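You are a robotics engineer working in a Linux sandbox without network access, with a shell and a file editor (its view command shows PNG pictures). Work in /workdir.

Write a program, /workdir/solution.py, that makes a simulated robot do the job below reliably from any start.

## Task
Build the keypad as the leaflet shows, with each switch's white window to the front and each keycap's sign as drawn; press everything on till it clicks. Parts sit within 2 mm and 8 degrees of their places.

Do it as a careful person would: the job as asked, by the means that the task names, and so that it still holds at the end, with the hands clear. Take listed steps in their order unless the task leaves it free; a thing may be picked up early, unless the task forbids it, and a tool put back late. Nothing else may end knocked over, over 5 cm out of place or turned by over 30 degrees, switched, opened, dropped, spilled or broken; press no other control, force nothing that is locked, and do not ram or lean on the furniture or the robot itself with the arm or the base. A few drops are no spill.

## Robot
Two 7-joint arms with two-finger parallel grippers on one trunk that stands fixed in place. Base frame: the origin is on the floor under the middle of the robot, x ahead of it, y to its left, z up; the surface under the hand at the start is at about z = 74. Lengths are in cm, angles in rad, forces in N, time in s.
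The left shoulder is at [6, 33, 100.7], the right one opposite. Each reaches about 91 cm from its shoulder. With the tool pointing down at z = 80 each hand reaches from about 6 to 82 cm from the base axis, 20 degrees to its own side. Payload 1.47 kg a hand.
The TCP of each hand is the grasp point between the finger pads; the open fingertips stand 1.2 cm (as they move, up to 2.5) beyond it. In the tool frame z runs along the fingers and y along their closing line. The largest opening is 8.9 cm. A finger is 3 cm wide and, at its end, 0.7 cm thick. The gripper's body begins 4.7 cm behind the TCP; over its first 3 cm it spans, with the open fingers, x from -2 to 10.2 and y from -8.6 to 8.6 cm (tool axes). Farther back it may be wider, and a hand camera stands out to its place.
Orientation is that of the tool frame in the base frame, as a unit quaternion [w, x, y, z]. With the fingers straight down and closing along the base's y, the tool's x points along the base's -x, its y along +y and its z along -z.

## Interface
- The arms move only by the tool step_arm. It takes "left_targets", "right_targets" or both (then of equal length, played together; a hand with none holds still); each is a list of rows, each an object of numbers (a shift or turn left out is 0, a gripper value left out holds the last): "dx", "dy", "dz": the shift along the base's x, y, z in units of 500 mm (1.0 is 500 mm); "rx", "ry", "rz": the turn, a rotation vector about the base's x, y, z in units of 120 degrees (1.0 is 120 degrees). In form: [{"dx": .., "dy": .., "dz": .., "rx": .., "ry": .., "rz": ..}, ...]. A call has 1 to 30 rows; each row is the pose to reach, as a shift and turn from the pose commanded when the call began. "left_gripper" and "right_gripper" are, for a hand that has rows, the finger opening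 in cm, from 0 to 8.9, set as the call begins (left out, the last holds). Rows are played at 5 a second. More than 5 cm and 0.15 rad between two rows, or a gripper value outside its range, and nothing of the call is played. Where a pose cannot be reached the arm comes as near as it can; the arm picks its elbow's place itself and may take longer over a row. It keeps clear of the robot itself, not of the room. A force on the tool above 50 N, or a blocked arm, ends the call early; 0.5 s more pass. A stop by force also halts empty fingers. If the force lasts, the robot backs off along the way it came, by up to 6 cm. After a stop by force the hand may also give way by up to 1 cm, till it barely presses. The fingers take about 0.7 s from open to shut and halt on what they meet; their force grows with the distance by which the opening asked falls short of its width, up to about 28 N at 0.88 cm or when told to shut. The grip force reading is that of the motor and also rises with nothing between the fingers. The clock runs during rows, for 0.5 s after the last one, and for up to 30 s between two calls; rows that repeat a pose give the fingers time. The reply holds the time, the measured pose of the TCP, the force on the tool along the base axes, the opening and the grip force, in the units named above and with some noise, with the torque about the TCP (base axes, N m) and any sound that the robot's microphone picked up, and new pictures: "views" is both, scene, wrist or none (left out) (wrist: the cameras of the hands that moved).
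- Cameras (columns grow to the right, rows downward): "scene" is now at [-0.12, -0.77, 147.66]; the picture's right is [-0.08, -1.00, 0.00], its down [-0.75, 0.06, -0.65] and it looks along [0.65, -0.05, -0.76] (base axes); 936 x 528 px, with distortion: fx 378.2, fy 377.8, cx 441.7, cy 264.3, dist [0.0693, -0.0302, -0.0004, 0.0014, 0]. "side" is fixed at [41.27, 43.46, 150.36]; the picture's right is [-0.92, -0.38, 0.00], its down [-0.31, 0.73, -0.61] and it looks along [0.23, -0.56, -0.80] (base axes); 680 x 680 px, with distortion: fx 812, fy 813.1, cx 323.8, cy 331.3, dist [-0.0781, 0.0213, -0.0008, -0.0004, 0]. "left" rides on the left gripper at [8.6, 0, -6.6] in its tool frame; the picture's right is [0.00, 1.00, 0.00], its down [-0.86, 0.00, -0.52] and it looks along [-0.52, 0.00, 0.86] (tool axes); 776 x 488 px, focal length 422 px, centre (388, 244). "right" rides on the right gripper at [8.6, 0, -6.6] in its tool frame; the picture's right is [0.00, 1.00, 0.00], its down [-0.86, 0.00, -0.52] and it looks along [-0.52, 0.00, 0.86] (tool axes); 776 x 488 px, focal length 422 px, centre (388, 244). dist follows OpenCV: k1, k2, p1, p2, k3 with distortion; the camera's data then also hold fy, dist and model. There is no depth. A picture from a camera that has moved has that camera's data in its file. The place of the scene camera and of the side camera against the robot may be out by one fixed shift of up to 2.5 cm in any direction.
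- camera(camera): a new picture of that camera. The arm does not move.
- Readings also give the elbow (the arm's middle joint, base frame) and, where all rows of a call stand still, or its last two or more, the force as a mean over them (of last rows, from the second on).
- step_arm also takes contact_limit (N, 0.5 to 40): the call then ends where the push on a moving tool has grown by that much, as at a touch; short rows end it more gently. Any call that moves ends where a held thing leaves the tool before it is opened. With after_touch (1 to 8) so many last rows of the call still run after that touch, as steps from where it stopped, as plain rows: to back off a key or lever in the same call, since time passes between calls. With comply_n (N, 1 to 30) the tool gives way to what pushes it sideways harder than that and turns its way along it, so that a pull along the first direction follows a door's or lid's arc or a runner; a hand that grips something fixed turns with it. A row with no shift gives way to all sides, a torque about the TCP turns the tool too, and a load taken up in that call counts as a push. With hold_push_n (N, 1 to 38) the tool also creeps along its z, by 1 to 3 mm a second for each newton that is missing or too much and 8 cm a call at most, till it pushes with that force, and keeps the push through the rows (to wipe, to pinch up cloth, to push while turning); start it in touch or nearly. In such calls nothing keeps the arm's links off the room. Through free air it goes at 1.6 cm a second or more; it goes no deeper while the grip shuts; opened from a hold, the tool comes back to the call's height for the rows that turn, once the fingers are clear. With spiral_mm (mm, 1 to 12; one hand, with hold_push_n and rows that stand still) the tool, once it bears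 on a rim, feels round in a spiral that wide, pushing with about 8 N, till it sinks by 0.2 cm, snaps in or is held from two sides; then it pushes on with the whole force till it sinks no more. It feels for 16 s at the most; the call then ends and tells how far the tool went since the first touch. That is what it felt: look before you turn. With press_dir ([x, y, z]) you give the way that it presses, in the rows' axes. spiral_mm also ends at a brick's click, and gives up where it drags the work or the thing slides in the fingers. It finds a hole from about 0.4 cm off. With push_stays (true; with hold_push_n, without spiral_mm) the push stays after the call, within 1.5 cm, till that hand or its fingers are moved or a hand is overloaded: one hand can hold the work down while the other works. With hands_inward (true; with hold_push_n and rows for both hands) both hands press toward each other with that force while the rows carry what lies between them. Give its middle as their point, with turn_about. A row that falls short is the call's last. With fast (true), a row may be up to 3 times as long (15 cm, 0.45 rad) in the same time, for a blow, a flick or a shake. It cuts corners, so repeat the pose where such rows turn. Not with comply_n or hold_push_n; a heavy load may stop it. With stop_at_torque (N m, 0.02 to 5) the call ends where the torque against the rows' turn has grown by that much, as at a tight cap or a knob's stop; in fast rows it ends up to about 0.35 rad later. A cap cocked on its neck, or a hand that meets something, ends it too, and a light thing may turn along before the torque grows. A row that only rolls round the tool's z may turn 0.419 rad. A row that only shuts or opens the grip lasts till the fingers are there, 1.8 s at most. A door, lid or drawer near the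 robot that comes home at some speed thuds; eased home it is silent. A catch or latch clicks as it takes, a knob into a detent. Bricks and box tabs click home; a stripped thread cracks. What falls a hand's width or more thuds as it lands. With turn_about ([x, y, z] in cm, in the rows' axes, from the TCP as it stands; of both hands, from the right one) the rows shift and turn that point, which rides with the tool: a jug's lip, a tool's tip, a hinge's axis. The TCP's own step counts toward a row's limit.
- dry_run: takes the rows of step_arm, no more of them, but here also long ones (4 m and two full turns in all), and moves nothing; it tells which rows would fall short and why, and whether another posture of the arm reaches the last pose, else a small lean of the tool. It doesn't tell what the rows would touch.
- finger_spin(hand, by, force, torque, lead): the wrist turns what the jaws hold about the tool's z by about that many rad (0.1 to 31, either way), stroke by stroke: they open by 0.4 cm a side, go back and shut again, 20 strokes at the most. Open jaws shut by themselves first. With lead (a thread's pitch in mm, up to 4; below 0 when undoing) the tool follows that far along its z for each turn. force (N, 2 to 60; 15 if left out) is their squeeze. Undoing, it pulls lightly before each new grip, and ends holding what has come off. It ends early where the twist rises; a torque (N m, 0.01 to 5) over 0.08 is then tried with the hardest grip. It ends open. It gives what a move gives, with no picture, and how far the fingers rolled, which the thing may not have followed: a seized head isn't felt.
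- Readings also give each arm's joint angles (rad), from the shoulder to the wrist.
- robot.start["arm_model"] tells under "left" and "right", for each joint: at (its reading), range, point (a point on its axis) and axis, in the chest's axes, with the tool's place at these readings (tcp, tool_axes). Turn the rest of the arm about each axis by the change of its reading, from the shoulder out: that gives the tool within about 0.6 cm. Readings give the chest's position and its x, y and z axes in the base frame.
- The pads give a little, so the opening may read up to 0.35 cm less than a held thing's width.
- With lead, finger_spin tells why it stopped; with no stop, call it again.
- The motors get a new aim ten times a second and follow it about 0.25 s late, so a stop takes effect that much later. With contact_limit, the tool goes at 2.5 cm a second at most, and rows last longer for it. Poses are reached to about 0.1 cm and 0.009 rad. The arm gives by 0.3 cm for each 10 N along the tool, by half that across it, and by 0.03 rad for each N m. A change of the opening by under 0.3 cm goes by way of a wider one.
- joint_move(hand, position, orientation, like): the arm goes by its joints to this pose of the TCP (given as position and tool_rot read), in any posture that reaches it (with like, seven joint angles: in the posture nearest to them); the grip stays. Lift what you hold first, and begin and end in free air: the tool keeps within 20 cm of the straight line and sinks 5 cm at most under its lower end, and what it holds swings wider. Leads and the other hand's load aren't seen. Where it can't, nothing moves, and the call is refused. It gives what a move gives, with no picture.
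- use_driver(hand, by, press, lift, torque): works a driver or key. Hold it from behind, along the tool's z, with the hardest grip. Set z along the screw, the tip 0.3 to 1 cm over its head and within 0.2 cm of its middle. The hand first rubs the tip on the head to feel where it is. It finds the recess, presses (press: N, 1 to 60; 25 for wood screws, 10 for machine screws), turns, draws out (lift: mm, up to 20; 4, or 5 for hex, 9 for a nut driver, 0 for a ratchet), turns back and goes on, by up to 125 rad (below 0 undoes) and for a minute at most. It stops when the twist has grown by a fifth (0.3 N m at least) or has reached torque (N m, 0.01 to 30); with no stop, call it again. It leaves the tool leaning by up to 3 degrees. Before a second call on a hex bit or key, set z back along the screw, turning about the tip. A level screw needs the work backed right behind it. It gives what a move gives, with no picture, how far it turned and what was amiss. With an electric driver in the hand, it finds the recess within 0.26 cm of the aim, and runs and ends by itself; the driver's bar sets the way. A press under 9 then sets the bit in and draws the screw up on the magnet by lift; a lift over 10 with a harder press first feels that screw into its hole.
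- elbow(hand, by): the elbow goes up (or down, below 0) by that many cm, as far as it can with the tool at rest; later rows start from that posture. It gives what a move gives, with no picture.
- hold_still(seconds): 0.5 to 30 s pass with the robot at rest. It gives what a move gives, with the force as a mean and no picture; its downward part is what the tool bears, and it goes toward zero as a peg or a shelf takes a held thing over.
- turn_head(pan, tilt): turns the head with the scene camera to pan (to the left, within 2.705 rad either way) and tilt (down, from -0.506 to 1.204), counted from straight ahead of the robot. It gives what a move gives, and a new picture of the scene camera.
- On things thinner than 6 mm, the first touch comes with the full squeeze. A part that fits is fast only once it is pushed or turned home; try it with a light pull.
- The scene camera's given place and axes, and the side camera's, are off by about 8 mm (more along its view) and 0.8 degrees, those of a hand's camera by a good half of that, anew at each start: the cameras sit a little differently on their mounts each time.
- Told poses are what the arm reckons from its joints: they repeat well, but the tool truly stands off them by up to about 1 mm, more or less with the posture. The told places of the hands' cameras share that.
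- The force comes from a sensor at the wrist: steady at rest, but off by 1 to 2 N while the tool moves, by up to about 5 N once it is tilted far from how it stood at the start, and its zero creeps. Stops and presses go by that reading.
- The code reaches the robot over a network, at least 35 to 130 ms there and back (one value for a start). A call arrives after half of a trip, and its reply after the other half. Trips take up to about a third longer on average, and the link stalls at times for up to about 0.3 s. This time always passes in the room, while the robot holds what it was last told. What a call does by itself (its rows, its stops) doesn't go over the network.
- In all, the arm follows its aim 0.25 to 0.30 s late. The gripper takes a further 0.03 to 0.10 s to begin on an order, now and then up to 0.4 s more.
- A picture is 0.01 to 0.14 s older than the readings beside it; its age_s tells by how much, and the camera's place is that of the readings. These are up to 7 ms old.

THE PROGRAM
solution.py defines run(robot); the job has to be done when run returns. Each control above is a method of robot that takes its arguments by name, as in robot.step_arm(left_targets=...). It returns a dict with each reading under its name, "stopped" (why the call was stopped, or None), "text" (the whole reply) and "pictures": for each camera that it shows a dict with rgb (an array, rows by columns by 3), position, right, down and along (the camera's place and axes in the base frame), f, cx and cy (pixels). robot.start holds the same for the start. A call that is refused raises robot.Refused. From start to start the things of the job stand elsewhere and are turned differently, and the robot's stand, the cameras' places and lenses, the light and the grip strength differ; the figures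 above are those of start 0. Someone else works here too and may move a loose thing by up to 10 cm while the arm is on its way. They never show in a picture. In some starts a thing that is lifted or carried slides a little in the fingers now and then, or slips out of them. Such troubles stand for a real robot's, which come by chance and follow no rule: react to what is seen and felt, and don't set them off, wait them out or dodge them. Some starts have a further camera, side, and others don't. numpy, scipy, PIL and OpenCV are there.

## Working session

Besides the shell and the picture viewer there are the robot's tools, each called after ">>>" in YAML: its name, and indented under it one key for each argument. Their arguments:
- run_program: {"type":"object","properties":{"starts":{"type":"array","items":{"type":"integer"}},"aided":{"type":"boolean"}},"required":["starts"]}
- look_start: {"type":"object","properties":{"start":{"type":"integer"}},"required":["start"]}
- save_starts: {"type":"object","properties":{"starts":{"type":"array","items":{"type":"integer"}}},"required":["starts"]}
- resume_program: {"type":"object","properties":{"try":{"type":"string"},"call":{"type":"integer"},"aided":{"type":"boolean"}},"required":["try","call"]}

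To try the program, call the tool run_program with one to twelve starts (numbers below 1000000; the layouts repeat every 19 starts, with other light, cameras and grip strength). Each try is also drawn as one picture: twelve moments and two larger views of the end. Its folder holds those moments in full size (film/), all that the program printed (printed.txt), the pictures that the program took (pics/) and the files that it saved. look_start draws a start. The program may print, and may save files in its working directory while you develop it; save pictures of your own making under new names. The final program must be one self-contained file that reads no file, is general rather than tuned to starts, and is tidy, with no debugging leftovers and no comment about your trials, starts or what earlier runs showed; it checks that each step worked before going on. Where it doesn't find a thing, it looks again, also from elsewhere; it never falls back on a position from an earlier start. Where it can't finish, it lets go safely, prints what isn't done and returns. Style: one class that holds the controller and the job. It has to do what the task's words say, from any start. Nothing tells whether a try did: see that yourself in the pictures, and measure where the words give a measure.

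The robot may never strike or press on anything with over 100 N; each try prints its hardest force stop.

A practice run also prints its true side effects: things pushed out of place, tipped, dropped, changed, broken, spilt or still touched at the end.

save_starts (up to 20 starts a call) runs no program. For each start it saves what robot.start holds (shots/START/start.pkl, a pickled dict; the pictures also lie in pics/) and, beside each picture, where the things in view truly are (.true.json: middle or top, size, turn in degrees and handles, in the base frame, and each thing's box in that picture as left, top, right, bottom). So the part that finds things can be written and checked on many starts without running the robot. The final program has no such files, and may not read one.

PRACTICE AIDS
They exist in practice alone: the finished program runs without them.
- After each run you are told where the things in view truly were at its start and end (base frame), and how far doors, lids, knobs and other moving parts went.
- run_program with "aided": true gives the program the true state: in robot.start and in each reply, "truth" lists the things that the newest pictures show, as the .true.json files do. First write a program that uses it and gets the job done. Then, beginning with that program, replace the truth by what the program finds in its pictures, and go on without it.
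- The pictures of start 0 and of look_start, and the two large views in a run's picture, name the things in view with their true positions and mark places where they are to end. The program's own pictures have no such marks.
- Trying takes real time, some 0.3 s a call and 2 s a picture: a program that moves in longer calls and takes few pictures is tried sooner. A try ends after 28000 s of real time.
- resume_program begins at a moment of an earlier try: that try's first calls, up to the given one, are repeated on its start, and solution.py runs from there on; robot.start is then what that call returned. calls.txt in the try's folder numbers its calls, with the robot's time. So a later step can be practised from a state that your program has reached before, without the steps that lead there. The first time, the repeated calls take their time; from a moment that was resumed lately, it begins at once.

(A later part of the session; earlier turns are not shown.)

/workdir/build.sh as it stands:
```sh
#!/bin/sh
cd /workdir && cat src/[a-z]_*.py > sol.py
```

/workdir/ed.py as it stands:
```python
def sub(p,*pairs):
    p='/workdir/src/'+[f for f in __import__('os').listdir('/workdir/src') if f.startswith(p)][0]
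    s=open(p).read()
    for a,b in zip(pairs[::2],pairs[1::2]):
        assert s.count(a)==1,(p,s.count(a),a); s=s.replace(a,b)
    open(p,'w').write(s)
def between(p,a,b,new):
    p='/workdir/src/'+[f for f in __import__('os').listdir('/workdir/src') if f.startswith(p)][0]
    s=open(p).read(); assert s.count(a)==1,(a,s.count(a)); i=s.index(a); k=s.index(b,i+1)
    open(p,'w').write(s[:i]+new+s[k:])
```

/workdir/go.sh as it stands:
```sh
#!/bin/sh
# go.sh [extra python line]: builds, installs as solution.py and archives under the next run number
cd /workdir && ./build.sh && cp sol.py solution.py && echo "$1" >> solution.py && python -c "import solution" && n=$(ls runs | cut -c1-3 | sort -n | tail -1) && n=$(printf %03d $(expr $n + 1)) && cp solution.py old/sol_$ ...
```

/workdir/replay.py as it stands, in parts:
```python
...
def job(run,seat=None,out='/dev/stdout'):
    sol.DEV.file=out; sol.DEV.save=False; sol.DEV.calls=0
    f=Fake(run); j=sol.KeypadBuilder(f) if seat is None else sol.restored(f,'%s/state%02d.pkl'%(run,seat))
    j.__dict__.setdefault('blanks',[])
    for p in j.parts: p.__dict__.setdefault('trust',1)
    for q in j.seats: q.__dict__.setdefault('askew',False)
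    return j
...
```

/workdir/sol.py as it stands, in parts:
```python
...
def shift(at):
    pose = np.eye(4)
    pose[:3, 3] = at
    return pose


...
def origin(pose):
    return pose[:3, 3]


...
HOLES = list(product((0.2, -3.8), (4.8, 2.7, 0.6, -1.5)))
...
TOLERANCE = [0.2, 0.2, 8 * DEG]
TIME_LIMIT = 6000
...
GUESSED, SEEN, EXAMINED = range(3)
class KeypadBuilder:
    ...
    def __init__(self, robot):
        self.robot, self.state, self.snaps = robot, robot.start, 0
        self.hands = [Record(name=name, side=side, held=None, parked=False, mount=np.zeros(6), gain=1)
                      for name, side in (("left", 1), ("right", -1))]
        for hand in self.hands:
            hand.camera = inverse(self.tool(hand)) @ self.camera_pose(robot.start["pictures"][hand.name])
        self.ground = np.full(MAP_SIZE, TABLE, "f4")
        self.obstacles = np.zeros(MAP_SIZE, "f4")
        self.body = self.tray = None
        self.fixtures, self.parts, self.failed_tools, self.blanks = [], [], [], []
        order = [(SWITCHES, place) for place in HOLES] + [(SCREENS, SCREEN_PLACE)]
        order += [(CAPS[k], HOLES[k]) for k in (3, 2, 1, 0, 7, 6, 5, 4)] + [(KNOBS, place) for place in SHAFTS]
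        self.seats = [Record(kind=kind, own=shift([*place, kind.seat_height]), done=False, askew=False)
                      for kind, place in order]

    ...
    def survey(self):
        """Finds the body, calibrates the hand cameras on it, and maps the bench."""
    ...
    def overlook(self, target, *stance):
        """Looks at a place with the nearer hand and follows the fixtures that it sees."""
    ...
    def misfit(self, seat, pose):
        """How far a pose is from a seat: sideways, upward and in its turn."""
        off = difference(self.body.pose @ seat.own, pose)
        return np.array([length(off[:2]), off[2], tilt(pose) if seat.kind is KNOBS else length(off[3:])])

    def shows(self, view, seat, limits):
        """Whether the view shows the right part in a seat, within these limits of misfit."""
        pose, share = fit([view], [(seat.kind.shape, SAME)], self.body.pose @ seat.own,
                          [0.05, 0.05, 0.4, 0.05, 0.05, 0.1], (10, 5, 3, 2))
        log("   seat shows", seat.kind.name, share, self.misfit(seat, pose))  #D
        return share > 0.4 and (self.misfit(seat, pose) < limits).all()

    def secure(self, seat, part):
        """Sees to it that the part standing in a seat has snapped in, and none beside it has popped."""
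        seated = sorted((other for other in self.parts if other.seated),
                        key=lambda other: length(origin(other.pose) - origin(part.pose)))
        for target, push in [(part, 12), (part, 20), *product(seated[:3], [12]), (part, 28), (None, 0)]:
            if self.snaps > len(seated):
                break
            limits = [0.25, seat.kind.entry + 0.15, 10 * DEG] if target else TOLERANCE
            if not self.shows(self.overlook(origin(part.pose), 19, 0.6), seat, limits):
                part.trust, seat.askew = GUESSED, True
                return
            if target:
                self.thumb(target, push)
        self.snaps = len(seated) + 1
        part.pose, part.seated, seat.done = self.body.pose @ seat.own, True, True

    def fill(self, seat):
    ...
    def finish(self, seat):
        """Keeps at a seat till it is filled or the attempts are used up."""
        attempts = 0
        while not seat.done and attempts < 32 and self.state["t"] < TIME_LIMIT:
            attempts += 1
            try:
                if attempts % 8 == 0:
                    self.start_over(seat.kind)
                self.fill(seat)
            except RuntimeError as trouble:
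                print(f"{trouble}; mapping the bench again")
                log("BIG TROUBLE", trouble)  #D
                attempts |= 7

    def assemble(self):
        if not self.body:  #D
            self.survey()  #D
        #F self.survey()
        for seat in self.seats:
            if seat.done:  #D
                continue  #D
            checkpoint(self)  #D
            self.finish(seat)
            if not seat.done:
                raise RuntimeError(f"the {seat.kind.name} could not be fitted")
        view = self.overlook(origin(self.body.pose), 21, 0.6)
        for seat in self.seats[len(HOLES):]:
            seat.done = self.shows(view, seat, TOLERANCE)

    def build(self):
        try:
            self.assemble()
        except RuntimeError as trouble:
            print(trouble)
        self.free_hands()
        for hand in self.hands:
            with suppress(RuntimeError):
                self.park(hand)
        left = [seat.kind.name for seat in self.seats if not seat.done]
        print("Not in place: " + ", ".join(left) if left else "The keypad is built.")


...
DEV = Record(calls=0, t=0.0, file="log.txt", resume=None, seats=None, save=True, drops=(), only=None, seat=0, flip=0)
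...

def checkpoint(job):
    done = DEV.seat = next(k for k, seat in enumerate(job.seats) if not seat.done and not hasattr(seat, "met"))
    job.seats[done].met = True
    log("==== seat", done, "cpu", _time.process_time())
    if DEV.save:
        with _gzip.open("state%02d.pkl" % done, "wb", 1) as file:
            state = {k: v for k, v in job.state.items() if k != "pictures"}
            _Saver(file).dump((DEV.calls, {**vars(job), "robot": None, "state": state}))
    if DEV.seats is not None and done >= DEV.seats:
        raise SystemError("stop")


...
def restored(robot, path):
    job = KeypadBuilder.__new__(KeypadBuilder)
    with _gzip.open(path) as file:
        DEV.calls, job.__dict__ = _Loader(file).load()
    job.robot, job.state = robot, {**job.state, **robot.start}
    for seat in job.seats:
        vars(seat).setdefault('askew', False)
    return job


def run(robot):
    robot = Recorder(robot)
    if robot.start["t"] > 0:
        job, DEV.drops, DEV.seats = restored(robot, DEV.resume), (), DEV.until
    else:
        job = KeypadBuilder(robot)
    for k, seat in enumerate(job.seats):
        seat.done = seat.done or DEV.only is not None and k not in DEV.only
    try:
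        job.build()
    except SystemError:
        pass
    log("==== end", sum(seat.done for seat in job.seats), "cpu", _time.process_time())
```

```bash
cd /workdir && grep -v "stops so far" runs/013_start8/log.txt | awk '/==== seat 10/,/==== seat 11/' | cut -c1-170 | tail -50; grep -c snap runs/013_start8/log.txt; grep -n "pop" runs/013_start8/log.txt; ls runs/013_start8
```

```text
 773 1384.5    follow tray [-0.03 -0.08 -0.07 -0.000 0.000 -0.001] 0.93
 773 1384.5    follow tray [-0.07 -0.06 -0.01 -0.000 0.000 -0.002] 0.98
 775 1389.9    follow body [0.00 0.05 -0.03 0.000 0.000 0.001] 0.76
 778 1398.4    follow body [0.04 0.02 0.03 0.001 0.000 -0.000] 0.68
 778 1398.4    follow tray [0.02 0.12 0.02 0.000 0.000 0.001] 0.96
 778 1398.4    follow tray [0.06 0.13 0.00 0.000 -0.000 -0.001] 0.86
 781 1406.3    follow body [-0.03 -0.03 -0.03 0.000 -0.000 -0.001] 0.70
 783 1410.7    follow body [-0.04 -0.01 0.05 0.000 0.000 0.001] 0.73
 783 1410.7    follow tray [-0.06 -0.07 -0.01 -0.000 -0.000 -0.001] 0.95
 788 1422.3    follow tray [0.01 -0.00 0.02 0.000 -0.000 0.000] 1.00
 788 1422.3    follow tray [0.04 0.03 0.02 0.000 -0.000 0.001] 0.85
 794 1433.4    follow tray [-0.01 0.03 -0.01 -0.000 -0.000 0.002] 0.95
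 797 1440.0    follow body [-0.02 -0.04 -0.03 0.000 -0.000 0.002] 0.72
 802 1452.2    follow tray [-0.00 -0.12 -0.02 -0.000 0.000 -0.002] 0.86
 802 1452.2    follow tray [-0.03 -0.07 -0.00 0.000 -0.000 -0.001] 0.80
 805 1459.4    follow body [0.07 -0.01 -0.00 0.000 0.000 -0.001] 0.74
 807 1464.2    follow body [-0.06 -0.00 -0.00 0.000 0.000 0.001] 0.77
 812 1475.0    follow tray [-0.00 0.05 0.03 -0.000 0.000 -0.001] 0.92
 812 1475.0    follow tray [-0.02 0.05 0.02 0.000 0.000 -0.000] 0.87
 818 1489.5    follow tray [-0.01 -0.00 -0.05 -0.000 0.000 0.002] 0.95
 818 1489.5 BIG TROUBLE no purple keycap is to be seen
 821 1497.0    follow body [0.03 0.03 -0.03 0.000 0.000 -0.002] 0.80
 821 1497.0    follow tray [-0.01 -0.06 -0.06 -0.000 0.000 -0.002] 0.88
 821 1497.0    follow tray [-0.05 -0.12 -0.01 -0.000 -0.000 0.001] 0.97
 840 1517.4 fixture 0.90 [58.70 13.75 75.85 -0.000 -0.000 -3.14]
 840 1517.4 fixture 0.92 [69.28 16.07 75.63 0.000 0.000 0.007]
 843 1538.4    follow body [-0.03 -0.01 0.03 -0.000 0.000 0.001] 0.79
 843 1538.4    follow tray [-0.05 -0.11 -0.09 -0.000 0.000 0.000] 0.93
 843 1538.4    follow tray [-0.11 -0.10 -0.02 -0.000 0.000 -0.003] 0.98
 845 1543.3    follow body [0.02 0.03 -0.02 0.000 0.000 0.000] 0.76
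 848 1550.9    follow body [0.10 0.02 0.05 0.001 0.000 0.000] 0.67
 848 1550.9    follow tray [0.11 0.11 0.04 0.000 -0.000 0.000] 0.98
 848 1550.9    follow tray [0.17 0.13 0.01 0.000 -0.000 0.001] 0.87
 851 1558.4    follow body [-0.08 -0.04 -0.06 0.000 -0.000 -0.002] 0.72
 853 1562.8    follow body [-0.04 0.04 0.05 0.000 0.000 0.002] 0.73
 853 1562.8    follow tray [-0.14 -0.08 -0.01 0.000 -0.000 -0.003] 0.93
 858 1573.5    follow tray [-0.01 0.01 0.04 -0.000 -0.000 0.000] 1.00
 858 1573.5    follow tray [0.10 0.05 0.02 0.000 -0.000 -0.001] 0.84
 864 1585.0    follow tray [-0.07 0.00 -0.02 -0.000 0.000 0.001] 0.94
 867 1592.7    follow body [-0.00 -0.05 -0.01 0.000 -0.000 0.002] 0.72
 872 1605.5    follow tray [0.03 -0.08 -0.02 -0.000 0.000 -0.002] 0.85
 872 1605.5    follow tray [-0.08 -0.05 -0.00 0.000 -0.000 0.000] 0.80
 875 1613.0    follow body [0.06 -0.02 -0.02 0.000 0.000 -0.001] 0.74
 877 1618.3    follow body [-0.08 0.03 -0.00 0.000 -0.000 0.001] 0.76
 882 1629.3    follow tray [0.03 0.00 0.03 -0.000 0.000 -0.001] 0.92
 882 1629.3    follow tray [0.01 -0.00 0.02 0.000 0.000 -0.002] 0.87
 888 1643.2    follow tray [-0.07 -0.01 -0.06 -0.000 0.000 0.002] 0.94
 888 1643.2 BIG TROUBLE no purple keycap is to be seen
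 888 1643.2 FAILED SEAT purple keycap
 888 1643.2 ==== seat 11 cpu 493.82
18
calls.txt
film
film.png
log.txt
pics
printed.txt
rec.pkl
solution.py
state00.pkl
state01.pkl
state02.pkl
state03.pkl
state04.pkl
state05.pkl
state06.pkl
state07.pkl
state08.pkl
state09.pkl
state10.pkl
state11.pkl
state12.pkl
state13.pkl
state14.pkl
state15.pkl
state16.pkl
state17.pkl
state18.pkl
```

```bash
cd /workdir && export OMP_NUM_THREADS=1; python - <<'E'
from ed import *
sub('f','''        self.seats = [Record(kind=kind, own=shift([*place, kind.seat_height]), done=False, askew=False)
''','''        self.seats = [Record(kind=kind, own=shift([*place, kind.seat_height]), part=None, askew=False)
''',
'''        part.pose, part.seated, seat.done = self.body.pose @ seat.own, True, True
''','''        part.pose, part.seated, seat.part = self.body.pose @ seat.own, True, part
''',
'''        while not seat.done and attempts < 32 and self.state["t"] < TIME_LIMIT:
            attempts += 1
''','''        while not seat.part:
            attempts += 1
            if attempts > 32 or self.state["t"] > TIME_LIMIT:
                raise RuntimeError(f"the {seat.kind.name} could not be fitted")
''')
between('f','    def assemble(self):','    def build(self):','''    def inspect(self):
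        """Looks the keypad over, and reopens the seats that show a fault from two sides."""
        faulty = self.seats[len(HOLES):]
        for winding in (0.6, 2.0):
            if faulty:
                view = self.overlook(origin(self.body.pose), 21, winding)
                faulty = [seat for seat in faulty if not self.shows(view, seat, TOLERANCE)]
        for seat in faulty:
            seat.part.seated, seat.part.trust, seat.part = False, GUESSED, None
        return not faulty

    def assemble(self):
        if not self.body:  #D
            self.survey()  #D
        #F self.survey()
        for _ in range(3):
            for seat in self.seats:
                checkpoint(self, seat)  #D
                self.finish(seat)
            if self.inspect():
                break

''')
sub('f','''for seat in self.seats if not seat.done]''','''for seat in self.seats if not seat.part]''')
sub('z','''def checkpoint(job):
    done = DEV.seat = next(k for k, seat in enumerate(job.seats) if not seat.done and not hasattr(seat, "met"))
    job.seats[done].met = True
''','''def checkpoint(job, seat):
    if seat.part:
        return
    done = DEV.seat = next(k for k, other in enumerate(job.seats) if other is seat)
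''',
'''        vars(seat).setdefault('askew', False)
''','''        vars(seat).setdefault('askew', False)
        if not hasattr(seat, "part"):
            near = [part for part in job.parts if part.kind is seat.kind and part.seated and job.misfit(seat, part.pose)[0] < 0.3]
            seat.part = near[0] if near else None
''',
'''    for k, seat in enumerate(job.seats):
        seat.done = seat.done or DEV.only is not None and k not in DEV.only
''','',
'sum(seat.done for seat in job.seats)','sum(bool(seat.part) for seat in job.seats)')
E
grep -n "\.done" src/*.py *.py | grep -v "^sol\|^final\|^solution" | cut -c1-150; ./build.sh; python replay.py runs/016_start3 - 1 | tail -8; ./go.sh 'TIME_LIMIT=1500'
```

```text
  28   34.7    noticed knob 0.78 1 [72.53 -30.86 74.64 0.001 0.000 0.000]
  28   34.7 ==== seat 0 cpu 32.13
  28   34.7 plan switch left cost 1.31 from [55.72 7.11 75.63] 0.02 to [59.92 -3.18 76.34] 0.00 leans 0.02 0.00 own 0.81
  31   64.6    follow tray [0.00 0.07 0.11 -0.002 0.000 -0.000] 0.78
  31   64.6    seen 0.87 [0.00 0.01 -0.00 -0.001 -0.000 -0.002]
  33   67.2       settle [-0.01 0.05 -0.06 0.001 -0.003 0.002]
  34   68.2    gripped 1.41 [0.50 0.20 0.30] [0.00 0.08 -0.08 0.002 0.007 0.002]
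diverged at 37
next run 017
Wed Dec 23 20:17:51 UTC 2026
```

>>> run_program:
  starts: [35,43,30,41,37,38,36,29]

```text
start 35: the program ran to its end; ended at 685 s after 517 calls; force stops 0; side effects: none; picture: runs/017_start35/film.png
truly, at the start (base frame, cm): key switch middle [71.7, 18.5, 75.8], turned -90.0 degrees; key switch middle [71.7, 15.3, 75.8], turned 0.0 degrees; key switch middle [71.7, 12.1, 75.8], turned -90.0 degrees; key switch middle [71.7, 8.9, 75.8], turned -90.0 degrees; key switch middle [65.7, 18.5, 75.8], turned -180.0 degrees; key switch middle [65.7, 15.3, 75.8], turned -90.0 degrees; key switch middle [65.7, 12.1, 75.8], turned 0.0 degrees; key switch middle [65.7, 8.9, 75.8], turned -90.0 degrees; blue screen middle [76.1, 12.2, 75.3], turned -157.0 degrees; blue keycap middle [67.7, -23.2, 75.2], turned -86.0 degrees; green keycap middle [62.7, -23.2, 75.2], turned -98.0 degrees; purple keycap middle [72.7, -19.0, 75.2], turned -10.0 degrees; red keycap middle [61.5, -13.0, 75.2], turned 151.0 degrees; white keycap middle [67.7, -14.8, 75.2], turned -95.0 degrees; yellow keycap middle [73.8, -13.7, 75.2], turned -112.0 degrees; orange keycap middle [62.5, -17.9, 75.2], turned -72.0 degrees
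truly, at the end (base frame, cm): key switch middle [65.7, -0.3, 76.5], turned -90.0 degrees; key switch middle [69.7, 1.8, 76.5], turned -90.0 degrees; key switch middle [65.7, -4.5, 76.5], turned -90.0 degrees; key switch middle [69.7, -4.5, 76.5], turned -90.0 degrees; key switch middle [65.7, -2.4, 76.5], turned -90.0 degrees; key switch middle [69.7, -2.4, 76.5], turned -89.0 degrees; key switch middle [65.7, 1.8, 76.5], turned -90.0 degrees; key switch middle [69.7, -0.3, 76.5], turned -90.0 degrees; blue screen middle [73.6, -1.4, 76.6], turned -90.0 degrees; blue keycap middle [69.7, 1.8, 77.5], turned -90.0 degrees; green keycap middle [69.7, -0.3, 77.5], turned -90.0 degrees; purple keycap middle [69.7, -2.4, 77.5], turned -90.0 degrees; red keycap middle [69.7, -4.5, 77.5], turned -90.0 degrees; white keycap middle [65.7, 1.8, 77.5], turned -90.0 degrees; yellow keycap middle [65.7, -0.3, 77.5], turned -90.0 degrees; orange keycap middle [65.7, -2.4, 77.5], turned -90.0 degrees
no hand can get at the knob; mapping the bench again
The keypad is built.

start 43: the program ran to its end; ended at 577 s after 426 calls; force stops 0; side effects: none; picture: runs/017_start43/film.png
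truly, at the start (base frame, cm): key switch middle [61.7, 8.5, 75.8], turned -90.0 degrees; key switch middle [61.7, 5.3, 75.8], turned 0.0 degrees; key switch middle [61.7, 2.1, 75.8], turned -90.0 degrees; key switch middle [61.7, -1.1, 75.8], turned -90.0 degrees; key switch middle [55.7, 8.5, 75.8], turned -180.0 degrees; key switch middle [55.7, 5.3, 75.8], turned -90.0 degrees; key switch middle [55.7, 2.1, 75.8], turned 0.0 degrees; key switch middle [55.7, -1.1, 75.8], turned -90.0 degrees; blue screen middle [75.4, 10.3, 75.3], turned -4.0 degrees; blue keycap middle [57.7, -33.2, 75.2], turned -86.0 degrees; green keycap middle [52.7, -33.2, 75.2], turned -98.0 degrees; purple keycap middle [62.7, -29.0, 75.2], turned -10.0 degrees; red keycap middle [53.4, -23.8, 75.2], turned -111.0 degrees; white keycap middle [57.7, -24.8, 75.2], turned -95.0 degrees; yellow keycap middle [62.7, -24.8, 75.2], turned -174.0 degrees; orange keycap middle [52.7, -29.0, 75.2], turned -83.0 degrees
truly, at the end (base frame, cm): key switch middle [55.7, -14.4, 76.5], turned -90.0 degrees; key switch middle [59.7, -8.1, 76.5], turned -90.0 degrees; key switch middle [59.7, -14.4, 76.5], turned -90.0 degrees; key switch middle [59.7, -10.2, 76.5], turned -90.0 degrees; key switch middle [55.7, -12.3, 76.5], turned -90.0 degrees; key switch middle [55.7, -10.2, 76.5], turned -90.0 degrees; key switch middle [55.7, -8.1, 76.5], turned -90.0 degrees; key switch middle [59.7, -12.3, 76.5], turned -90.0 degrees; blue screen middle [63.6, -11.3, 76.6], turned -90.0 degrees; blue keycap middle [59.7, -8.1, 77.5], turned -90.0 degrees; green keycap middle [59.7, -10.2, 77.5], turned -90.0 degrees; purple keycap middle [59.7, -12.3, 77.5], turned -90.0 degrees; red keycap middle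 [59.7, -14.4, 77.5], turned -90.0 degrees; white keycap middle [55.7, -8.1, 77.5], turned -90.0 degrees; yellow keycap middle [55.7, -10.2, 77.5], turned -90.0 degrees; orange keycap middle [55.7, -12.3, 77.5], turned -90.0 degrees
The keypad is built.

start 30: the program ran to its end; ended at 652 s after 498 calls; force stops 0; side effects: none; picture: runs/017_start30/film.png
truly, at the start (base frame, cm): key switch middle [71.7, 13.5, 75.8], turned -90.0 degrees; key switch middle [71.7, 10.3, 75.8], turned 0.0 degrees; key switch middle [71.7, 7.1, 75.8], turned -90.0 degrees; key switch middle [71.7, 3.9, 75.8], turned -90.0 degrees; key switch middle [65.7, 13.5, 75.8], turned -180.0 degrees; key switch middle [65.7, 10.3, 75.8], turned -90.0 degrees; key switch middle [65.7, 7.1, 75.8], turned 0.0 degrees; key switch middle [65.7, 3.9, 75.8], turned -90.0 degrees; blue screen middle [74.8, 19.4, 75.6], turned -34.0 degrees; blue keycap middle [67.7, -28.2, 75.2], turned -86.0 degrees; green keycap middle [63.3, -29.7, 75.2], turned 62.0 degrees; purple keycap middle [72.7, -24.0, 75.2], turned -10.0 degrees; red keycap middle [62.7, -19.8, 75.2], turned -80.0 degrees; white keycap middle [67.7, -19.8, 75.2], turned -95.0 degrees; yellow keycap middle [72.7, -19.8, 75.2], turned -174.0 degrees; orange keycap middle [63.6, -24.3, 75.2], turned -23.0 degrees
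truly, at the end (base frame, cm): key switch middle [65.8, -5.3, 76.5], turned -90.0 degrees; key switch middle [65.8, -3.2, 76.5], turned -90.0 degrees; key switch middle [65.8, -7.4, 76.5], turned -90.0 degrees; key switch middle [65.8, -9.5, 76.5], turned -90.0 degrees; key switch middle [69.8, -9.5, 76.5], turned -90.0 degrees; key switch middle [69.8, -7.4, 76.5], turned -90.0 degrees; key switch middle [69.8, -5.3, 76.5], turned -90.0 degrees; key switch middle [69.8, -3.2, 76.5], turned -90.0 degrees; blue screen middle [73.7, -6.3, 76.6], turned -90.0 degrees; blue keycap middle [69.8, -3.2, 77.5], turned -90.0 degrees; green keycap middle [69.8, -5.3, 77.5], turned -90.0 degrees; purple keycap middle [69.8, -7.4, 77.5], turned -90.0 degrees; red keycap middle [69.8, -9.5, 77.5], turned -90.0 degrees; white keycap middle [65.8, -3.2, 77.5], turned -90.0 degrees; yellow keycap middle [65.8, -5.3, 77.5], turned -90.0 degrees; orange keycap middle [65.8, -7.4, 77.5], turned -90.0 degrees
The keypad is built.

start 41: the program ran to its end; ended at 604 s after 423 calls; force stops 0; side effects: none; picture: runs/017_start41/film.png
truly, at the start (base frame, cm): key switch middle [61.7, 13.5, 75.8], turned -90.0 degrees; key switch middle [61.7, 10.3, 75.8], turned 0.0 degrees; key switch middle [61.7, 7.1, 75.8], turned -90.0 degrees; key switch middle [61.7, 3.9, 75.8], turned -90.0 degrees; key switch middle [55.7, 13.5, 75.8], turned -180.0 degrees; key switch middle [55.7, 10.3, 75.8], turned -90.0 degrees; key switch middle [55.7, 7.1, 75.8], turned 0.0 degrees; key switch middle [55.7, 3.9, 75.8], turned -90.0 degrees; blue screen middle [43.0, -12.9, 75.0], turned -101.0 degrees; blue keycap middle [57.7, -28.2, 75.2], turned -86.0 degrees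; green keycap middle [52.7, -28.2, 75.2], turned -98.0 degrees; purple keycap middle [62.7, -24.0, 75.2], turned -10.0 degrees; red keycap middle [51.6, -17.9, 75.2], turned -25.0 degrees; white keycap middle [57.7, -19.8, 75.2], turned -95.0 degrees; yellow keycap middle [62.7, -19.8, 75.2], turned -174.0 degrees; orange keycap middle [52.7, -24.0, 75.2], turned -83.0 degrees
truly, at the end (base frame, cm): key switch middle [59.7, -5.3, 76.5], turned -90.0 degrees; key switch middle [59.7, -3.2, 76.5], turned -90.0 degrees; key switch middle [55.7, -3.2, 76.5], turned -90.0 degrees; key switch middle [59.7, -7.4, 76.5], turned -90.0 degrees; key switch middle [55.7, -9.5, 76.5], turned -90.0 degrees; key switch middle [55.7, -5.3, 76.5], turned -90.0 degrees; key switch middle [55.7, -7.4, 76.5], turned -90.0 degrees; key switch middle [59.7, -9.5, 76.5], turned -90.0 degrees; blue screen middle [63.6, -6.4, 76.6], turned -91.0 degrees; blue keycap middle [59.7, -3.2, 77.5], turned -90.0 degrees; green keycap middle [59.7, -5.3, 77.5], turned -90.0 degrees; purple keycap middle [59.7, -7.4, 77.5], turned -90.0 degrees; red keycap middle [59.7, -9.5, 77.5], turned -90.0 degrees; white keycap middle [55.7, -3.2, 77.5], turned -90.0 degrees; yellow keycap middle [55.7, -5.3, 77.5], turned -90.0 degrees; orange keycap middle [55.7, -7.4, 77.5], turned -90.0 degrees
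The keypad is built.

start 37: the program ran to its end; ended at 565 s after 434 calls; force stops 0; side effects: none; picture: runs/017_start37/film.png
truly, at the start (base frame, cm): key switch middle [61.7, 8.5, 75.8], turned -90.0 degrees; key switch middle [61.7, 5.3, 75.8], turned 0.0 degrees; key switch middle [61.7, 2.1, 75.8], turned -90.0 degrees; key switch middle [61.7, -1.1, 75.8], turned -90.0 degrees; key switch middle [55.7, 8.5, 75.8], turned -180.0 degrees; key switch middle [55.7, 5.3, 75.8], turned -90.0 degrees; key switch middle [55.7, 2.1, 75.8], turned 0.0 degrees; key switch middle [55.7, -1.1, 75.8], turned -90.0 degrees; blue screen middle [70.4, -1.8, 75.3], turned -110.0 degrees; blue keycap middle [57.7, -33.2, 75.2], turned -86.0 degrees; green keycap middle [51.6, -33.2, 75.2], turned -178.0 degrees; purple keycap middle [62.7, -29.0, 75.2], turned -10.0 degrees; red keycap middle [51.5, -24.1, 75.2], turned 123.0 degrees; white keycap middle [57.7, -24.8, 75.2], turned -95.0 degrees; yellow keycap middle [62.7, -24.8, 75.2], turned -174.0 degrees; orange keycap middle [51.1, -29.5, 75.2], turned 58.0 degrees
truly, at the end (base frame, cm): key switch middle [59.5, -14.7, 76.5], turned -90.0 degrees; key switch middle [59.5, -8.4, 76.5], turned -90.0 degrees; key switch middle [59.5, -10.5, 76.5], turned -90.0 degrees; key switch middle [59.5, -12.6, 76.5], turned -89.0 degrees; key switch middle [55.5, -14.7, 76.5], turned -90.0 degrees; key switch middle [55.5, -12.6, 76.5], turned -90.0 degrees; key switch middle [55.5, -8.4, 76.5], turned -89.0 degrees; key switch middle [55.5, -10.5, 76.5], turned -90.0 degrees; blue screen middle [63.4, -11.6, 76.6], turned -90.0 degrees; blue keycap middle [59.5, -8.4, 77.5], turned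 -90.0 degrees; green keycap middle [59.5, -10.5, 77.5], turned -90.0 degrees; purple keycap middle [59.5, -12.6, 77.5], turned -90.0 degrees; red keycap middle [59.5, -14.7, 77.5], turned -90.0 degrees; white keycap middle [55.5, -8.4, 77.5], turned -90.0 degrees; yellow keycap middle [55.5, -10.5, 77.5], turned -90.0 degrees; orange keycap middle [55.5, -12.6, 77.5], turned -90.0 degrees
a finger met something beside the purple keycap; looking again
The keypad is built.

start 38: the program ran to its end; ended at 528 s after 394 calls; force stops 0; side effects: none; picture: runs/017_start38/film.png
truly, at the start (base frame, cm): key switch middle [66.7, 13.5, 75.8], turned -90.0 degrees; key switch middle [66.7, 10.3, 75.8], turned 0.0 degrees; key switch middle [66.7, 7.1, 75.8], turned -90.0 degrees; key switch middle [66.7, 3.9, 75.8], turned -90.0 degrees; key switch middle [60.7, 13.5, 75.8], turned -180.0 degrees; key switch middle [60.7, 10.3, 75.8], turned -90.0 degrees; key switch middle [60.7, 7.1, 75.8], turned 0.0 degrees; key switch middle [60.7, 3.9, 75.8], turned -90.0 degrees; blue screen middle [57.3, 19.5, 75.7], turned -52.0 degrees; blue keycap middle [62.7, -28.2, 75.2], turned -86.0 degrees; green keycap middle [57.7, -28.2, 75.2], turned -98.0 degrees; purple keycap middle [67.7, -24.0, 75.2], turned -10.0 degrees; red keycap middle [59.3, -18.8, 75.2], turned -12.0 degrees; white keycap middle [62.7, -19.8, 75.2], turned -95.0 degrees; yellow keycap middle [67.2, -17.9, 75.2], turned 4.0 degrees; orange keycap middle [57.7, -24.0, 75.2], turned -83.0 degrees
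truly, at the end (base frame, cm): key switch middle [60.8, -3.3, 76.5], turned -89.0 degrees; key switch middle [64.8, -3.2, 76.5], turned -89.0 degrees; key switch middle [60.8, -5.4, 76.5], turned -90.0 degrees; key switch middle [60.8, -7.5, 76.5], turned -90.0 degrees; key switch middle [60.8, -9.6, 76.5], turned -90.0 degrees; key switch middle [64.8, -9.5, 76.5], turned -90.0 degrees; key switch middle [64.8, -7.4, 76.5], turned -89.0 degrees; key switch middle [64.8, -5.3, 76.5], turned -89.0 degrees; blue screen middle [68.7, -6.4, 76.6], turned -89.0 degrees; blue keycap middle [64.8, -3.2, 77.5], turned -90.0 degrees; green keycap middle [64.8, -5.3, 77.5], turned -90.0 degrees; purple keycap middle [64.8, -7.4, 77.5], turned -90.0 degrees; red keycap middle [64.8, -9.5, 77.5], turned -90.0 degrees; white keycap middle [60.8, -3.3, 77.5], turned -90.0 degrees; yellow keycap middle [60.8, -5.4, 77.5], turned -90.0 degrees; orange keycap middle [60.8, -7.5, 77.5], turned -90.0 degrees
The keypad is built.

start 36: the program ran to its end; ended at 515 s after 395 calls; force stops 0; side effects: none; picture: runs/017_start36/film.png
truly, at the start (base frame, cm): key switch middle [61.7, 18.5, 75.8], turned -90.0 degrees; key switch middle [61.7, 15.3, 75.8], turned 0.0 degrees; key switch middle [61.7, 12.1, 75.8], turned -90.0 degrees; key switch middle [61.7, 8.9, 75.8], turned -90.0 degrees; key switch middle [55.7, 18.5, 75.8], turned -180.0 degrees; key switch middle [55.7, 15.3, 75.8], turned -90.0 degrees; key switch middle [55.7, 12.1, 75.8], turned 0.0 degrees; key switch middle [55.7, 8.9, 75.8], turned -90.0 degrees; blue screen middle [66.9, 11.8, 75.3], turned -81.0 degrees; blue keycap middle [57.7, -23.2, 75.2], turned -86.0 degrees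; green keycap middle [52.7, -23.2, 75.2], turned -98.0 degrees; purple keycap middle [62.7, -19.0, 75.2], turned -10.0 degrees; red keycap middle [52.7, -14.8, 75.2], turned -80.0 degrees; white keycap middle [56.7, -13.4, 75.2], turned -160.0 degrees; yellow keycap middle [62.7, -14.8, 75.2], turned -174.0 degrees; orange keycap middle [52.7, -19.0, 75.2], turned -83.0 degrees
truly, at the end (base frame, cm): key switch middle [59.7, -0.2, 76.5], turned -90.0 degrees; key switch middle [59.7, 1.9, 76.5], turned -90.0 degrees; key switch middle [59.7, -2.3, 76.5], turned -90.0 degrees; key switch middle [55.7, 1.8, 76.5], turned -90.0 degrees; key switch middle [55.7, -4.5, 76.5], turned -89.0 degrees; key switch middle [59.7, -4.4, 76.5], turned -90.0 degrees; key switch middle [55.7, -2.4, 76.5], turned -90.0 degrees; key switch middle [55.7, -0.3, 76.5], turned -89.0 degrees; blue screen middle [63.6, -1.3, 76.6], turned -90.0 degrees; blue keycap middle [59.7, 1.9, 77.5], turned -89.0 degrees; green keycap middle [59.7, -0.2, 77.5], turned -89.0 degrees; purple keycap middle [59.7, -2.3, 77.5], turned -90.0 degrees; red keycap middle [59.7, -4.4, 77.5], turned -89.0 degrees; white keycap middle [55.7, 1.8, 77.5], turned -90.0 degrees; yellow keycap middle [55.7, -0.3, 77.5], turned -90.0 degrees; orange keycap middle [55.7, -2.4, 77.5], turned -90.0 degrees
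The keypad is built.

start 29: the program ran to its end; ended at 530 s after 393 calls; force stops 0; side effects: none; picture: runs/017_start29/film.png
truly, at the start (base frame, cm): key switch middle [66.7, 18.5, 75.8], turned -90.0 degrees; key switch middle [66.7, 15.3, 75.8], turned 0.0 degrees; key switch middle [66.7, 12.1, 75.8], turned -90.0 degrees; key switch middle [66.7, 8.9, 75.8], turned -90.0 degrees; key switch middle [60.7, 18.5, 75.8], turned -180.0 degrees; key switch middle [60.7, 15.3, 75.8], turned -90.0 degrees; key switch middle [60.7, 12.1, 75.8], turned 0.0 degrees; key switch middle [60.7, 8.9, 75.8], turned -90.0 degrees; blue screen middle [67.9, 26.3, 75.0], turned -61.0 degrees; blue keycap middle [62.7, -23.2, 75.2], turned -86.0 degrees; green keycap middle [58.9, -22.3, 75.2], turned -96.0 degrees; purple keycap middle [67.7, -19.0, 75.2], turned -10.0 degrees; red keycap middle [59.4, -14.2, 75.2], turned 139.0 degrees; white keycap middle [63.7, -13.1, 75.2], turned 29.0 degrees; yellow keycap middle [67.7, -14.8, 75.2], turned -174.0 degrees; orange keycap middle [57.7, -19.0, 75.2], turned -83.0 degrees
truly, at the end (base frame, cm): key switch middle [64.7, -0.2, 76.5], turned -89.0 degrees; key switch middle [60.7, 1.8, 76.5], turned -89.0 degrees; key switch middle [60.7, -0.3, 76.5], turned -89.0 degrees; key switch middle [60.8, -2.4, 76.5], turned -90.0 degrees; key switch middle [60.8, -4.5, 76.5], turned -89.0 degrees; key switch middle [64.8, -2.3, 76.5], turned -89.0 degrees; key switch middle [64.7, 1.9, 76.5], turned -90.0 degrees; key switch middle [64.8, -4.4, 76.5], turned -89.0 degrees; blue screen middle [68.6, -1.2, 76.6], turned -90.0 degrees; blue keycap middle [64.7, 1.9, 77.5], turned -90.0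 degrees; green keycap middle [64.7, -0.2, 77.5], turned -89.0 degrees; purple keycap middle [64.8, -2.3, 77.5], turned -91.0 degrees; red keycap middle [64.8, -4.4, 77.5], turned -89.0 degrees; white keycap middle [60.7, 1.8, 77.5], turned -90.0 degrees; yellow keycap middle [60.7, -0.3, 77.5], turned -90.0 degrees; orange keycap middle [60.8, -2.4, 77.5], turned -90.0 degrees
The keypad is built.
```

```bash
cd /workdir; grep -v "stops so far" runs/017_start35/log.txt | awk '/==== seat 8/,/==== seat 9/' | grep -v "press\|settle" | cut -c1-170; echo; grep -v "stops so far" runs/017_start35/log.txt | awk '/==== seat 17/,/==== end/' | grep -v "press\|settle\|shows" | cut -c1-170
```

```text
 249  299.9 ==== seat 8 cpu 42.29
 251  303.0    follow tray [0.03 0.00 0.05 0.000 0.000 -0.000] 1.00
 251  303.0    follow tray [0.02 0.02 -0.01 0.000 -0.000 0.002] 0.88
 253  307.0    follow tray [-0.01 -0.04 -0.03 -0.000 -0.000 0.000] 0.96
 253  307.0    follow tray [-0.04 -0.05 0.01 0.000 -0.000 0.003] 0.95
 255  311.4    follow tray [0.02 0.02 -0.01 0.000 -0.000 0.001] 0.96
 255  311.4    follow tray [0.01 0.02 -0.00 0.000 0.000 -0.001] 0.69
 255  311.4    examined screen 0.90 3 [76.10 12.23 75.23] was [76.12 12.26 75.21] tilt 26.59
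 255  311.4 plan screen left cost 7.90 from [76.12 12.16 75.10] 26.59 to [60.40 4.80 75.34] 0.00 leans 16.59 10.00 own 2.56
 257  329.4    seen 0.89 [-0.02 -0.02 0.01 0.002 0.001 -0.001]
 260  333.6    gripped 4.00 [0.20 0.60 -0.20] [0.02 -0.07 0.01 -0.005 0.004 0.004]
 264  339.4    in hand 0.93 [-0.04 -0.02 -0.04 0.001 0.005 -0.003] w 4.00
 271  345.0       eased [0.03 -0.01 0.08 -0.001 -0.000 -0.001] [-0.30 -1.70 2.60] [0.00 0.00 0.00]
 272  346.0       let go [-0.01 0.02 -0.06 -0.001 -0.000 -0.001] [0.00 0.30 -0.20] 4.88
 280  361.5    follow body [0.04 -0.04 0.02 0.000 -0.001 0.000] 0.84
 280  361.5    examined screen 0.89 3 [60.13 4.77 75.23] was [60.40 4.80 75.49] tilt 25.89
 280  361.5 plan screen right cost 3.38 from [60.19 4.77 75.09] 25.89 to [73.79 -1.33 76.36] 0.00 leans 40.89 15.00 own 1.34
 284  383.4    seen 0.89 [0.04 0.01 0.15 -0.002 0.000 -0.003]
 287  387.2    gripped 4.00 [0.00 0.10 -0.20] [-0.04 -0.00 -0.05 0.001 -0.002 -0.004]
 291  393.1    in hand 0.84 [0.06 -0.00 0.04 0.002 -0.003 -0.000] w 4.00
 291  393.1    follow body [0.01 0.03 0.10 0.000 0.001 -0.000] 0.83
 297  398.2       NOTE heard: snap
 298  399.0       eased [-0.10 -0.01 -0.03 0.001 -0.009 0.004] [2.80 1.10 2.80] [0.08 -0.00 0.12]
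 299  400.0       let go [-0.15 -0.02 -0.25 -0.000 0.002 -0.006] [-0.10 0.10 -0.10] 4.88
 300  401.2 ==== seat 9 cpu 69.85

 443  562.4 ==== seat 17 cpu 75.26
 443  562.4 plan knob right cost 0.85 from [77.02 -25.22 74.65] 0.07 to [69.75 -7.89 76.65] 0.00 leans 4.93 5.00 own 0.57
 445  567.2    seen 0.63 [0.04 -0.06 0.01 0.001 0.003 -0.000]
 448  570.7    gripped 2.16 [-0.10 0.10 -0.10] [0.04 0.02 -0.03 0.002 0.002 0.004]
 452  575.7    in hand 0.79 [-0.11 -0.01 -0.14 0.015 -0.008 -0.000] w 2.16
 452  575.7    follow body [0.00 0.00 0.05 0.001 -0.001 0.001] 0.88
 461  583.3       NOTE heard: snap
 462  584.1       eased [0.07 -0.19 -0.24 0.002 -0.004 -0.001] [2.80 -0.60 1.40] [-0.02 -0.10 -0.20]
 463  585.1       let go [-0.05 -0.10 -0.28 0.006 0.001 0.000] [-1.30 0.90 2.40] 3.04
 464  586.3 ==== seat 18 cpu 77.76
 466  592.2    follow body [0.02 0.09 0.05 -0.000 -0.001 0.000] 0.86
 469  602.6    follow body [-0.02 0.11 -0.05 -0.000 -0.001 -0.001] 0.80
 469  602.6    follow tray [-0.01 0.19 0.09 0.000 0.000 -0.002] 0.90
 469  602.6    examined knob 0.84 2 [82.27 -7.46 75.62] was [82.41 -7.46 75.38] tilt 1.72
 469  602.6 BIG TROUBLE no hand can get at the knob
 472  623.5    follow body [0.02 -0.13 0.01 0.000 -0.000 0.002] 0.86
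 472  623.5    follow tray [0.01 -0.19 0.01 0.000 0.000 0.001] 0.90
 472  623.5    follow tray [0.07 0.04 0.00 0.000 0.000 -0.003] 0.95
 491  641.8 fixture 0.93 [68.72 13.73 75.69 0.000 0.000 -0.000]
 491  641.8 fixture 0.91 [79.14 16.02 75.69 0.000 0.000 0.002]
 491  641.8    noticed knob 0.85 1 [82.29 -7.47 74.73 0.001 0.001 0.000]
 491  641.8 plan knob right cost 3.16 from [82.29 -7.47 74.73] 0.08 to [65.78 -7.82 76.70] 0.00 leans 21.96 22.00 own 1.21
 495  658.4    seen 0.78 [-0.07 -0.05 0.00 -0.002 0.001 0.000]
 499  662.6    gripped 2.16 [0.30 0.30 -0.20] [-0.05 0.06 -0.03 -0.003 -0.003 0.001]
 503  668.0    in hand 0.84 [0.02 -0.02 0.01 0.010 -0.004 0.000] w 2.16
 503  668.0    follow body [-0.04 -0.04 -0.02 0.001 -0.000 -0.000] 0.84
 511  674.6       NOTE heard: snap
 512  675.4       eased [-0.02 -0.01 -0.06 -0.003 0.001 0.004] [-2.10 -0.80 5.40] [-0.07 -0.09 0.04]
 513  676.8       let go [-0.02 -0.01 -0.08 -0.003 0.001 0.004] [0.00 0.10 -0.20] 2.96
 516  681.7    follow body [0.03 0.02 0.00 -0.000 -0.000 -0.002] 0.87
 516  681.7    follow tray [0.02 -0.00 0.01 0.000 0.000 -0.000] 0.92
 516  681.7    follow tray [0.03 -0.05 -0.02 -0.000 0.000 -0.002] 0.94
 517  685.2 ==== end 19 cpu 101.72
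```

```bash
cd /workdir && grep -v "stops so far" runs/017_start37/log.txt | awk '/==== seat 10/,/==== seat 11/' | grep -v "press" | cut -c1-170; for r in runs/017_*; do echo $r; grep -h "shove\|TROUBLE\|examined\|gone\|pop\|out of reach" $r/log.txt | cut -c1-150; done
```

```text
 236  313.6 ==== seat 10 cpu 47.93
 236  313.6 plan purple keycap right cost 2.04 from [62.63 -29.06 74.70] 0.02 to [59.72 -12.29 77.05] 0.00 leans 0.02 0.00 own 1.03
 238  317.2    seen 0.91 [-0.15 0.09 0.01 -0.000 0.000 0.001]
 240  319.7       NOTE stopped in row 4 (right hand): the force on the tool changed by as much as was asked; the commanded pose now lies on the row's line, as far along a
 240  319.7       settle [0.02 0.01 0.76 -0.003 0.000 -0.000]
 240  319.7 TROUBLE a finger met something beside the purple keycap
 244  327.7    follow body [0.07 -0.15 -0.04 0.000 0.001 -0.001] 0.81
 244  327.7    follow tray [0.11 -0.04 -0.02 -0.000 0.000 -0.001] 0.89
 244  327.7    follow tray [0.12 -0.08 -0.02 -0.000 0.000 -0.001] 0.99
 246  329.6    follow body [-0.01 0.01 0.01 0.000 0.000 -0.001] 0.81
 252  339.9    examined purple keycap 0.92 3 [62.62 -29.00 75.40] was [62.48 -28.97 75.24] tilt 0.66
 252  339.9 plan purple keycap right cost 1.62 from [62.62 -29.01 74.88] 0.66 to [59.79 -12.44 77.02] 0.00 leans 0.66 0.00 own 0.43
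 255  359.7    seen 0.89 [0.05 0.00 -0.03 0.000 0.001 -0.003]
 257  362.2       settle [-0.03 -0.04 -0.08 0.005 0.002 0.000]
 258  363.0       settle [-0.01 0.00 -0.04 -0.001 -0.002 0.000]
 259  364.0    gripped 1.80 [0.10 -0.30 0.30] [-0.02 0.03 -0.05 -0.001 -0.002 0.000]
 263  369.8    in hand 0.98 [0.03 -0.00 0.05 0.005 0.009 -0.000] w 1.76
 263  369.8    follow body [-0.06 -0.08 0.05 0.001 0.001 0.002] 0.83
 270  375.6       eased [0.09 -0.07 0.27 -0.002 -0.003 0.001] [-0.50 -0.10 3.00] [-0.22 -0.02 -0.60]
 273  377.6    in hand 0.98 [-0.01 -0.00 0.01 0.003 -0.000 -0.000] w 1.76
 273  377.6    follow body [-0.20 -0.19 0.00 0.000 0.000 -0.012] 0.82
 278  381.8       NOTE heard: snap
 279  382.6       eased [-0.04 0.17 -0.02 0.000 -0.006 -0.003] [0.00 2.40 2.30] [0.05 0.03 -0.08]
 280  383.6       let go [-0.07 0.08 -0.12 0.000 -0.006 -0.003] [0.00 -0.40 0.20] 2.52
 281  384.8 ==== seat 11 cpu 62.78
runs/017_start29
 185  257.9    examined screen 0.87 3 [67.91 26.33 75.08] was [67.72 26.32 75.22] tilt 22.74
runs/017_start30
 255  317.1    examined screen 0.85 3 [74.80 19.42 75.71] was [75.03 19.50 75.29] tilt 33.85
 281  366.6    examined screen 0.90 3 [60.39 0.90 75.33] was [60.70 0.90 75.54] tilt 25.81
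 471  607.2    examined knob 0.00 3 [58.72 -10.81 75.42] was [58.72 -10.81 75.42] tilt 90.00
runs/017_start35
 255  311.4    examined screen 0.90 3 [76.10 12.23 75.23] was [76.12 12.26 75.21] tilt 26.59
 280  361.5    examined screen 0.89 3 [60.13 4.77 75.23] was [60.40 4.80 75.49] tilt 25.89
 469  602.6    examined knob 0.84 2 [82.27 -7.46 75.62] was [82.41 -7.46 75.38] tilt 1.72
 469  602.6 BIG TROUBLE no hand can get at the knob
runs/017_start36
 188  260.2    examined screen 0.88 3 [66.87 11.76 75.33] was [66.89 11.75 75.29] tilt 26.39
runs/017_start37
 189  254.5    examined screen 0.91 3 [70.30 -1.79 75.43] was [70.56 -1.91 75.22] tilt 25.94
 240  319.7 TROUBLE a finger met something beside the purple keycap
 252  339.9    examined purple keycap 0.92 3 [62.62 -29.00 75.40] was [62.48 -28.97 75.24] tilt 0.66
runs/017_start38
 186  258.1    examined screen 0.82 3 [57.33 19.49 75.71] was [57.48 19.64 75.29] tilt 32.94
runs/017_start41
 189  277.4    examined screen 0.89 3 [42.89 -12.93 75.13] was [42.04 -12.78 75.06] tilt 90.14
 216  334.3    examined screen 0.92 3 [50.80 0.84 75.25] was [50.80 0.90 75.26] tilt 25.72
runs/017_start43
 188  257.6    examined screen 0.92 3 [75.40 10.28 75.25] was [75.43 10.34 75.14] tilt 26.47
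 216  315.3    examined screen 0.90 3 [50.68 -4.19 75.35] was [50.80 -4.20 75.25] tilt 26.21
```

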